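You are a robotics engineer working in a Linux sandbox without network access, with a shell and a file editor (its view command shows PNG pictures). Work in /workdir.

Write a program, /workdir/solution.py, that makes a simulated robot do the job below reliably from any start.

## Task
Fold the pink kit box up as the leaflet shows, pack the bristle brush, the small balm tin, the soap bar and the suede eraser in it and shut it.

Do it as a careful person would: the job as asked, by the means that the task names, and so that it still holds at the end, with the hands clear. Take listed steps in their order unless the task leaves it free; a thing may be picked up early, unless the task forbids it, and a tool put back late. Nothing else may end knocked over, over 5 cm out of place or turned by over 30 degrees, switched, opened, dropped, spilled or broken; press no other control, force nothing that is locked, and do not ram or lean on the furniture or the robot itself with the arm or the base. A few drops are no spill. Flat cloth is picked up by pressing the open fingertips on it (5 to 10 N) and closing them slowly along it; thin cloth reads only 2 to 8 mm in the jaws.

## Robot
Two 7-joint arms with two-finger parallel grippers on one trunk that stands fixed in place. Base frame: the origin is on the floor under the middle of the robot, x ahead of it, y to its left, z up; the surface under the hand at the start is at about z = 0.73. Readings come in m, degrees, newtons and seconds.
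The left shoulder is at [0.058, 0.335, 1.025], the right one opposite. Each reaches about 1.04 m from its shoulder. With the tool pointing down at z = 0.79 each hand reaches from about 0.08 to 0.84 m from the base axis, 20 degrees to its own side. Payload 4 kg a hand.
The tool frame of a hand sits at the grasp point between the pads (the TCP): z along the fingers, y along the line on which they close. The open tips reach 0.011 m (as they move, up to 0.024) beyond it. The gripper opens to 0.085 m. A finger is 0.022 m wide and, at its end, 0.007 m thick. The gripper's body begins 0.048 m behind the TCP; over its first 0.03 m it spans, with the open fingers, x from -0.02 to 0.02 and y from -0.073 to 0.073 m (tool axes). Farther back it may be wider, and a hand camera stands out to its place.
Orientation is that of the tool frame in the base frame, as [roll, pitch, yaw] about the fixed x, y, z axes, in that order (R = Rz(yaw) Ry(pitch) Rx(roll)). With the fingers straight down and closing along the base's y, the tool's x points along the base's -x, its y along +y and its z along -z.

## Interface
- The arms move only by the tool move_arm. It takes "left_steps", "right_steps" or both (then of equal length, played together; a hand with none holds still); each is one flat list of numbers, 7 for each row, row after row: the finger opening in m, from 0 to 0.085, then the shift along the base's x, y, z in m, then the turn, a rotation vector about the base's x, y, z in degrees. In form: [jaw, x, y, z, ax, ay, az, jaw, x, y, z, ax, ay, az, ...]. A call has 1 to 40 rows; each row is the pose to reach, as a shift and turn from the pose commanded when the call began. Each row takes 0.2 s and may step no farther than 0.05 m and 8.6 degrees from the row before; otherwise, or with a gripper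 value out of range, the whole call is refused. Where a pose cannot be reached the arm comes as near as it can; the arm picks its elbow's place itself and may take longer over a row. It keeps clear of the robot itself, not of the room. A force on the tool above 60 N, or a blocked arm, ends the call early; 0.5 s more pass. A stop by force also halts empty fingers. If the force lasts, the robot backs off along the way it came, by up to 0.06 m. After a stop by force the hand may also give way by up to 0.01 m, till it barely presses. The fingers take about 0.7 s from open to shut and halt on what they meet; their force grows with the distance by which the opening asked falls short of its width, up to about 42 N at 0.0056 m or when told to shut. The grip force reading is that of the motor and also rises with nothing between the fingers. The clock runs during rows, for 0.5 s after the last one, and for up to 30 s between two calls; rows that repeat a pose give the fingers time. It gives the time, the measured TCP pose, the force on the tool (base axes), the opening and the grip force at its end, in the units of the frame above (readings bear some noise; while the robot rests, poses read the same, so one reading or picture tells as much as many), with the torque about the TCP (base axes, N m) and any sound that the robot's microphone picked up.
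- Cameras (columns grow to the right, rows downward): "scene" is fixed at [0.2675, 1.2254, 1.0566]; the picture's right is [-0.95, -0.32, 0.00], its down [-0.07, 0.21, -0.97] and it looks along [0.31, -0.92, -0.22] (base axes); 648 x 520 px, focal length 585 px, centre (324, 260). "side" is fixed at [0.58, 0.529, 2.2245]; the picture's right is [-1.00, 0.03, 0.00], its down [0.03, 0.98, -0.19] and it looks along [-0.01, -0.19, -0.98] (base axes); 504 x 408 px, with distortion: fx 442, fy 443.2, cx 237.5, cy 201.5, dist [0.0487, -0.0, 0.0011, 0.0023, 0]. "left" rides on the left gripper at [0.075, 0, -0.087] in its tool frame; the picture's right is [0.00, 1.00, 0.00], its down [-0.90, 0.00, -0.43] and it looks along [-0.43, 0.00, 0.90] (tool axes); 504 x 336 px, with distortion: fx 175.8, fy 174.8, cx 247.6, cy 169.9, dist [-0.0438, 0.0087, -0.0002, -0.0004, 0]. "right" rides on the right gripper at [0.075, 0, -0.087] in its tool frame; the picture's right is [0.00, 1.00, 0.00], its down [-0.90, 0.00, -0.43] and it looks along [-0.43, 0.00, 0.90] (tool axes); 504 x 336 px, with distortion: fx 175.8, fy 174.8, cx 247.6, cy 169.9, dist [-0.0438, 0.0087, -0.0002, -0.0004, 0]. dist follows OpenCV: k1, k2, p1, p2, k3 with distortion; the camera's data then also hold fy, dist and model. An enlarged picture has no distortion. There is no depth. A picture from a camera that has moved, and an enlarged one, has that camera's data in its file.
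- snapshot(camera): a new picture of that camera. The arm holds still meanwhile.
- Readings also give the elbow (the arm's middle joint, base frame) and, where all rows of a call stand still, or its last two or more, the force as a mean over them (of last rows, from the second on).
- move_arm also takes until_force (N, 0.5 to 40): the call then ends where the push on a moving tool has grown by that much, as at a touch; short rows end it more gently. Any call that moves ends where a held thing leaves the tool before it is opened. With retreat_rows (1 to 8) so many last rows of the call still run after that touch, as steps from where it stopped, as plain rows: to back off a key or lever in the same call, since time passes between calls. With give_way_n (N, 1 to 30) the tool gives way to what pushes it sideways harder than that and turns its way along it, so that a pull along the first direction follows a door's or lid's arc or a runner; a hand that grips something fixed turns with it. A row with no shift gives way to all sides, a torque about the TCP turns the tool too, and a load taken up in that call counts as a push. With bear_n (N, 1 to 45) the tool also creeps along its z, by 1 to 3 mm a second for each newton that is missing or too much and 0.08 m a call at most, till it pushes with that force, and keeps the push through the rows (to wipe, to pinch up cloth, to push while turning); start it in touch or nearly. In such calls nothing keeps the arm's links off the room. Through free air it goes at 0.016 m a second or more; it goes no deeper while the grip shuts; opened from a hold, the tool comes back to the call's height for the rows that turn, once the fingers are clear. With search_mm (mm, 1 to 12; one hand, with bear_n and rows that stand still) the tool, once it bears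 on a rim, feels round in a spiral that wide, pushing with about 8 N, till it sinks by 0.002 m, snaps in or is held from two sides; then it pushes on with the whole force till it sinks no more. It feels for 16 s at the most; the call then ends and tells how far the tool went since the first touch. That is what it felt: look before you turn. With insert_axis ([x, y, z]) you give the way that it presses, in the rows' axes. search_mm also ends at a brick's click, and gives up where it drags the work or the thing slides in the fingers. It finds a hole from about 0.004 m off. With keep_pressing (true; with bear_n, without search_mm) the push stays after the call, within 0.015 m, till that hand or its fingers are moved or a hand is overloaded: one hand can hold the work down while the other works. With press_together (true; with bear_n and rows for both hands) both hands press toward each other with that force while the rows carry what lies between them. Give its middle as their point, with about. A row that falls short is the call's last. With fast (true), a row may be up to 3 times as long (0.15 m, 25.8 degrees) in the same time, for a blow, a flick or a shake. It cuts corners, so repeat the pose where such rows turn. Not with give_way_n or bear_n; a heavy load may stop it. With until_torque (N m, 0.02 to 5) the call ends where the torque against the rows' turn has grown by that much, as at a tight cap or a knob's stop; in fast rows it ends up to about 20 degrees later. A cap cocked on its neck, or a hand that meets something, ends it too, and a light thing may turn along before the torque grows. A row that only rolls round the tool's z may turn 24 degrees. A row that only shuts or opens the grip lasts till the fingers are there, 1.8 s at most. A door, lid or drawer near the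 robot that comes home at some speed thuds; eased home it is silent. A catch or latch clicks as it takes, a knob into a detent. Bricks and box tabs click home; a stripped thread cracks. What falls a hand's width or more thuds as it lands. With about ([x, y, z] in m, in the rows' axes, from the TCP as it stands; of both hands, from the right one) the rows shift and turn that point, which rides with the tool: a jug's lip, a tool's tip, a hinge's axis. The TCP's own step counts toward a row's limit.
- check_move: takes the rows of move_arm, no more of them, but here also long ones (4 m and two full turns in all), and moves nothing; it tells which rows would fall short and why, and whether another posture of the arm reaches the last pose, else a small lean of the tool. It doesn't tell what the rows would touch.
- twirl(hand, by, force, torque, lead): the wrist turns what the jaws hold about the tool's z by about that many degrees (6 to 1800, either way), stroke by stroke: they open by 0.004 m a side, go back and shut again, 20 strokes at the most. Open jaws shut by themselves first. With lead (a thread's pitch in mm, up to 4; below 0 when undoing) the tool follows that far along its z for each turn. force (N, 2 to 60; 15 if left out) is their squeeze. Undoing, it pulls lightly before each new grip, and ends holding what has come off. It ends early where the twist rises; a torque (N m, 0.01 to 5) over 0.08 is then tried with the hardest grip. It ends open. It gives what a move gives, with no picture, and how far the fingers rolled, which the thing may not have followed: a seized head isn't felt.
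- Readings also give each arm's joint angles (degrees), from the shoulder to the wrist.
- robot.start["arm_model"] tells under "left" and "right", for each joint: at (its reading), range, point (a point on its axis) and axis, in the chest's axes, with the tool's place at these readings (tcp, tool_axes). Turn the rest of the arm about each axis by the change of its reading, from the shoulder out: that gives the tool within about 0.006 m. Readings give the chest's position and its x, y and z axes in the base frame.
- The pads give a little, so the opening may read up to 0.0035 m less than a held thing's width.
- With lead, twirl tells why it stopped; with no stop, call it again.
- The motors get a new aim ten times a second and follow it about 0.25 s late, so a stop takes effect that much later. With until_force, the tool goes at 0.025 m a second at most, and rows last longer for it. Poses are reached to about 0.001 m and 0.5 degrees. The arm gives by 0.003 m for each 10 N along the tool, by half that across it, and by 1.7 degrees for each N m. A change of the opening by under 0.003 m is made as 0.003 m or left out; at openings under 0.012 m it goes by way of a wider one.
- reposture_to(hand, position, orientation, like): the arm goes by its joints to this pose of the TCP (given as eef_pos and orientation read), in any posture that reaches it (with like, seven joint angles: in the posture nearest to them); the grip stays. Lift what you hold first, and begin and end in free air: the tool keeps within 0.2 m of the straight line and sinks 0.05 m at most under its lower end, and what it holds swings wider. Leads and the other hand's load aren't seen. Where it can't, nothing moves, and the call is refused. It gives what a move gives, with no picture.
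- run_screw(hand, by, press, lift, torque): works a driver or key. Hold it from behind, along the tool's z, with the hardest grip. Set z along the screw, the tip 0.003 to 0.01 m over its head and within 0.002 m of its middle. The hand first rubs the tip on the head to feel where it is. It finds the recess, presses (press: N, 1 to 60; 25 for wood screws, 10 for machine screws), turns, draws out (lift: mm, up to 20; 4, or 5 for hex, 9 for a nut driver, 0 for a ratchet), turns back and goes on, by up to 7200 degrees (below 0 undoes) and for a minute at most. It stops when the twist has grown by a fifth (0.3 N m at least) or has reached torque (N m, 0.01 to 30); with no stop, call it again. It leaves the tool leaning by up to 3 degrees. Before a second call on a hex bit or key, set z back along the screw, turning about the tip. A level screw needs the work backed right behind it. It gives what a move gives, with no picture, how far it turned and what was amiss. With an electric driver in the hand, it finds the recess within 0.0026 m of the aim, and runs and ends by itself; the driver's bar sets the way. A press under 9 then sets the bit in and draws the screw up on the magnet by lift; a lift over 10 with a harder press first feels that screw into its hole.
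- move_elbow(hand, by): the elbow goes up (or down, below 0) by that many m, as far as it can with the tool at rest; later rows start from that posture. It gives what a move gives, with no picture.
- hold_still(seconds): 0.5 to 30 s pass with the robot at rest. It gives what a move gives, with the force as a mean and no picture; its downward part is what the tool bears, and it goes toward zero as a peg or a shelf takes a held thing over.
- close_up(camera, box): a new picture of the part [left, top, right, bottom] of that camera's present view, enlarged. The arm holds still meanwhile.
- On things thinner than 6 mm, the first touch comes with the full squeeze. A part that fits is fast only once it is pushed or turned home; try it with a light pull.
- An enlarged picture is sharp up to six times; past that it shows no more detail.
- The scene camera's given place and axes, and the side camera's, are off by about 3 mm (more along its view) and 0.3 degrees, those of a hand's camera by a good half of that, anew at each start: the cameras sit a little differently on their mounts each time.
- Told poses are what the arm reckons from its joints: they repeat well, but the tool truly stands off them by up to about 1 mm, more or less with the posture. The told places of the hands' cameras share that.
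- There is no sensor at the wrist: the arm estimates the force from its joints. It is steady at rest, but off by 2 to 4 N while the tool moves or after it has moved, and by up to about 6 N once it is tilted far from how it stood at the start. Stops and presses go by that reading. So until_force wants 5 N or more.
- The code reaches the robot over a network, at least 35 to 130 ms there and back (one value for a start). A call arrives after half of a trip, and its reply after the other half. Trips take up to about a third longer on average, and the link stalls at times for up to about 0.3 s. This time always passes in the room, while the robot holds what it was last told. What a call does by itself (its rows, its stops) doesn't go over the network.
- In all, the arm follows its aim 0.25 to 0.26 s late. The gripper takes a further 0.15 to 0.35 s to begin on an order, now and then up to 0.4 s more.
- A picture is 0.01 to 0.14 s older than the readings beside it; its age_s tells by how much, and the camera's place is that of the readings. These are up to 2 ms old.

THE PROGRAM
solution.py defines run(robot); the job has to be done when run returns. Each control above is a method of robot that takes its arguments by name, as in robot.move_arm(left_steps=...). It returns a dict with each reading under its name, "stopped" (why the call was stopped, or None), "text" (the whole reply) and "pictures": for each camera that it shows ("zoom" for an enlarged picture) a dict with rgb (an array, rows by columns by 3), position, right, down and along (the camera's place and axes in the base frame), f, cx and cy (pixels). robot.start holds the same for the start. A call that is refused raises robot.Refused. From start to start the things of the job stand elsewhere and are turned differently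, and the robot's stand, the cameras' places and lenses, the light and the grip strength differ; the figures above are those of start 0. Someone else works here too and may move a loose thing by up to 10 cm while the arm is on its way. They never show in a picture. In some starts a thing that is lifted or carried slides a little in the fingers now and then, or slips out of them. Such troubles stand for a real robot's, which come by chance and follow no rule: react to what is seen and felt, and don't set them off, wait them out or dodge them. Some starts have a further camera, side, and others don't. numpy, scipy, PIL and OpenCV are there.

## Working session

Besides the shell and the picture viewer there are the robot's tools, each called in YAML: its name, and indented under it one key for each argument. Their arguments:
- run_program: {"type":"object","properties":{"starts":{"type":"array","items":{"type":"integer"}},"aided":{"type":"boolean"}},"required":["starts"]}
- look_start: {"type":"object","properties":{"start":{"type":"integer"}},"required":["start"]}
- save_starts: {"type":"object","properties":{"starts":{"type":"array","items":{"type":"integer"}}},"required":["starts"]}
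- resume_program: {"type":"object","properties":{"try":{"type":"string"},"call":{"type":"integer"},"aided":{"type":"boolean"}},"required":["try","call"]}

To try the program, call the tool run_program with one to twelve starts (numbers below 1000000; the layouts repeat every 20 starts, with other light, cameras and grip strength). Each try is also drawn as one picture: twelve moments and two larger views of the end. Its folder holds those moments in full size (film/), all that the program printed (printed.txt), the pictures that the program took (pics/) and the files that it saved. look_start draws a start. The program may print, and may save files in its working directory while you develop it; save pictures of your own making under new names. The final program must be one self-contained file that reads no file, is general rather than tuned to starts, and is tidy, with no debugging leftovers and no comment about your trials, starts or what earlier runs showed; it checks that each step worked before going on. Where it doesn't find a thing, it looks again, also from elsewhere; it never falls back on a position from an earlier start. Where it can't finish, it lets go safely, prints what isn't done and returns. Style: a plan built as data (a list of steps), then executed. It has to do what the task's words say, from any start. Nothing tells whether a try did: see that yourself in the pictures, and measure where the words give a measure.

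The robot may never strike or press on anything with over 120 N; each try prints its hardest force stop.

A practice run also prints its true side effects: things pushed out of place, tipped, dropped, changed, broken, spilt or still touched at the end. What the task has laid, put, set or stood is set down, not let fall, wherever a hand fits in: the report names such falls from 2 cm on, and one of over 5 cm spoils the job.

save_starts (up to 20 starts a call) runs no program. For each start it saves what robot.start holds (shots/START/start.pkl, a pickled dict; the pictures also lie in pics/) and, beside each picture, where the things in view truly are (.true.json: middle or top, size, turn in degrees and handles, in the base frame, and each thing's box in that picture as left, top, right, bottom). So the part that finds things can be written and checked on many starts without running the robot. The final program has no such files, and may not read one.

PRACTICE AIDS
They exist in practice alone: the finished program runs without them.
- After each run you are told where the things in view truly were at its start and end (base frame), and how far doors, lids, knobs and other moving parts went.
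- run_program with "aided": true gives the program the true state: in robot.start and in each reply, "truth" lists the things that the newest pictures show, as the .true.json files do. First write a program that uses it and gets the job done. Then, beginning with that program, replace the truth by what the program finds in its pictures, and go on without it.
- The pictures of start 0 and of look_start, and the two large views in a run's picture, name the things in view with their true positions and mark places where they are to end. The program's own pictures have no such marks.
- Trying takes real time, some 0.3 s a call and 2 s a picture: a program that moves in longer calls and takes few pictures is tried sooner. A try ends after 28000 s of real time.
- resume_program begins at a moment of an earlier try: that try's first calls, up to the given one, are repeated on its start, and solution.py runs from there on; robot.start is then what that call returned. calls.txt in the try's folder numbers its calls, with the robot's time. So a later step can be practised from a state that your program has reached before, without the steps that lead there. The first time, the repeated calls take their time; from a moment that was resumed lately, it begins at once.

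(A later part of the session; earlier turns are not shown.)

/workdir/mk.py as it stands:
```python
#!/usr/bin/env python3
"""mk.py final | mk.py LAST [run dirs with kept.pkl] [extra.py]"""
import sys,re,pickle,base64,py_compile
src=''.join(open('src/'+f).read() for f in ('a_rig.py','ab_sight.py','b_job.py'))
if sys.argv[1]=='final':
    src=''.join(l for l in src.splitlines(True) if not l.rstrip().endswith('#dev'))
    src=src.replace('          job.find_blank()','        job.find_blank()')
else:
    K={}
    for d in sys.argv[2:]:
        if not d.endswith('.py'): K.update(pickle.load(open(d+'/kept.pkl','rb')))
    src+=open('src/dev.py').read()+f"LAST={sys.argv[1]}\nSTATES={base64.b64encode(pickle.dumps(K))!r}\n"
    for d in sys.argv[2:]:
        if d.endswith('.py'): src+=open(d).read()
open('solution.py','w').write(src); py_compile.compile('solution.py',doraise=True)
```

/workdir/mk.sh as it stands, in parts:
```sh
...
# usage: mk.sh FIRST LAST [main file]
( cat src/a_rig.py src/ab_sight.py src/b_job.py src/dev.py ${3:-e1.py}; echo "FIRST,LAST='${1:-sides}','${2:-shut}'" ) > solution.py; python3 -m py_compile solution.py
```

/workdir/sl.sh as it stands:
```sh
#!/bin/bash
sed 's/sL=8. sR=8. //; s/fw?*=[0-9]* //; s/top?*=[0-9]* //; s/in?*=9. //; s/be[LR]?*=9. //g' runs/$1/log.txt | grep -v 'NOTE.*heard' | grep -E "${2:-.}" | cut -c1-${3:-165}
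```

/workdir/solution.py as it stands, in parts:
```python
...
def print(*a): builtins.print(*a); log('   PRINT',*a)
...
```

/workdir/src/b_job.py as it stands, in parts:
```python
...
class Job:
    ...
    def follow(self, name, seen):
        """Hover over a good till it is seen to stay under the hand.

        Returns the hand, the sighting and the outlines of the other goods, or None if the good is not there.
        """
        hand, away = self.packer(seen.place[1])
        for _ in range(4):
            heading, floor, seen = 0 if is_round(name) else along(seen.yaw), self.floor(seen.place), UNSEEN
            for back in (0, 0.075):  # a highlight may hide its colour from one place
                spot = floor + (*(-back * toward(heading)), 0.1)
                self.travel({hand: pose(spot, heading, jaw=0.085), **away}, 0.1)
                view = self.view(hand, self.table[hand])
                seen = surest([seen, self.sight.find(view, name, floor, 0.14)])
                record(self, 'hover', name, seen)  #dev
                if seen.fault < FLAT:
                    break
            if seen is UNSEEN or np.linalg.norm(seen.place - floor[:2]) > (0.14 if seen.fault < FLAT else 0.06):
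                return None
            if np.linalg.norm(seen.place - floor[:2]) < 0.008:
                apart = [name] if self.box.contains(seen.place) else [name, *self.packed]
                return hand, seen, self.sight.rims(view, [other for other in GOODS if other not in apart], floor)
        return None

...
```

resume_program:
  try: "084_start158"
  call: 233
  aided: true

```text
start 158: the program ran to its end; ended at 689 s after 164 calls; force stops 0; side effects: none; picture: runs/088_start158/film.png
truly, at the start (base frame, m): pink kit box middle [0.456, 0.162, 0.731], turned -94.0 degrees; bristle brush middle [0.505, -0.16, 0.749], turned -90.0 degrees; pink kit box inside top [0.457, 0.162, 0.733], turned -94.0 degrees; small balm tin middle [0.43, -0.095, 0.748], turned -90.0 degrees; soap bar middle [0.425, -0.188, 0.748], turned -86.0 degrees; suede eraser middle [0.352, -0.13, 0.747], turned -95.0 degrees; goods board middle [0.43, -0.14, 0.734], turned -90.0 degrees; pink kit box front wall middle [0.355, 0.169, 0.731], turned to -0.0 degrees (shut 90.0, open 0.0); pink kit box right side middle [0.447, 0.046, 0.731], turned to 0.0 degrees (shut 90.0, open 0.0); pink kit box wall top middle [0.327, 0.171, 0.731], turned to -0.0 degrees (shut 90.0, open 0.0); pink kit box back wall middle [0.557, 0.154, 0.731], turned to -0.0 degrees (shut 90.0, open 0.0); pink kit box right front ear middle [0.345, 0.054, 0.731], turned to -0.0 degrees (shut 90.0, open 0.0); pink kit box left side middle [0.464, 0.278, 0.731], turned to 0.0 degrees (shut 90.0, open 0.0); pink kit box inner wall middle [0.299, 0.173, 0.731], turned to 0.0 degrees (shut 90.0, open 0.0); pink kit box right back ear middle [0.548, 0.039, 0.731], turned to 0.0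 degrees (shut 90.0, open 0.0); pink kit box left front ear middle [0.362, 0.285, 0.731], turned to -0.0 degrees (shut 90.0, open 0.0)
truly, at the end (base frame, m): pink kit box middle [0.378, 0.164, 0.731], turned -94.0 degrees; bristle brush middle [0.411, 0.194, 0.743], turned -94.0 degrees; pink kit box inside top [0.379, 0.164, 0.733], turned -94.0 degrees; small balm tin middle [0.355, 0.202, 0.742], turned -90.0 degrees; soap bar middle [0.354, 0.123, 0.742], turned -94.0 degrees; suede eraser middle [0.406, 0.114, 0.741], turned -94.0 degrees; pink kit box wall top middle [0.304, 0.169, 0.781], turned to 84.3 degrees (shut 90.0, open 0.0); pink kit box inner wall middle [0.308, 0.169, 0.757], turned to 94.8 degrees (shut 90.0, open 0.0); pink kit box front wall middle [0.301, 0.17, 0.756], turned to 89.4 degrees (shut 90.0, open 0.0); pink kit box right side middle [0.371, 0.072, 0.756], turned to 89.0 degrees (shut 90.0, open 0.0); pink kit box left side middle [0.384, 0.256, 0.756], turned to 88.9 degrees (shut 90.0, open 0.0); pink kit box right back ear middle [0.447, 0.095, 0.756], turned to 87.6 degrees (shut 90.0, open 0.0); pink kit box left back ear middle [0.456, 0.223, 0.757], turned to 87.5 degrees (shut 90.0, open 0.0); pink kit box back wall middle [0.476, 0.157, 0.743], turned to 28.4 degrees (shut 90.0, open 0.0); pink kit box lid middle [0.555, 0.152, 0.797], turned to 8.0 degrees (shut 90.0, open 0.0); pink kit box left lid wing middle [0.556, 0.251, 0.81], turned to 47.2 degrees (shut 90.0, open 0.0)
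truly, parts that move: pink kit box front wall turns from 90 (shut) to 0 (open) degrees: -0 at the start, -0 to 89.5 on the way, 89.4 at the end; pink kit box right side turns from 90 (shut) to 0 (open) degrees: 0 at the start, 0 to 89.1 on the way, 89 at the end; pink kit box wall top turns from 90 (shut) to 0 (open) degrees: -0 at the start, -0 to 84.3 on the way, 84.3 at the end; pink kit box back wall turns from 90 (shut) to 0 (open) degrees: -0 at the start, -0 to 28.4 on the way, 28.4 at the end; pink kit box right front ear turns from 90 (shut) to 0 (open) degrees: -0 at the start, -0 to 89.9 on the way, 89.9 at the end; pink kit box left side turns from 90 (shut) to 0 (open) degrees: 0 at the start, 0 to 88.9 on the way, 88.9 at the end; pink kit box inner wall turns from 90 (shut) to 0 (open) degrees: 0 at the start, 0 to 94.8 on the way, 94.8 at the end; pink kit box right back ear turns from 90 (shut) to 0 (open) degrees: 0 at the start, 0 to 93 on the way, 87.6 at the end
pack the bristle brush: a finger met something at the bristle brush
pack the small balm tin: the bristle brush is not in its place
```

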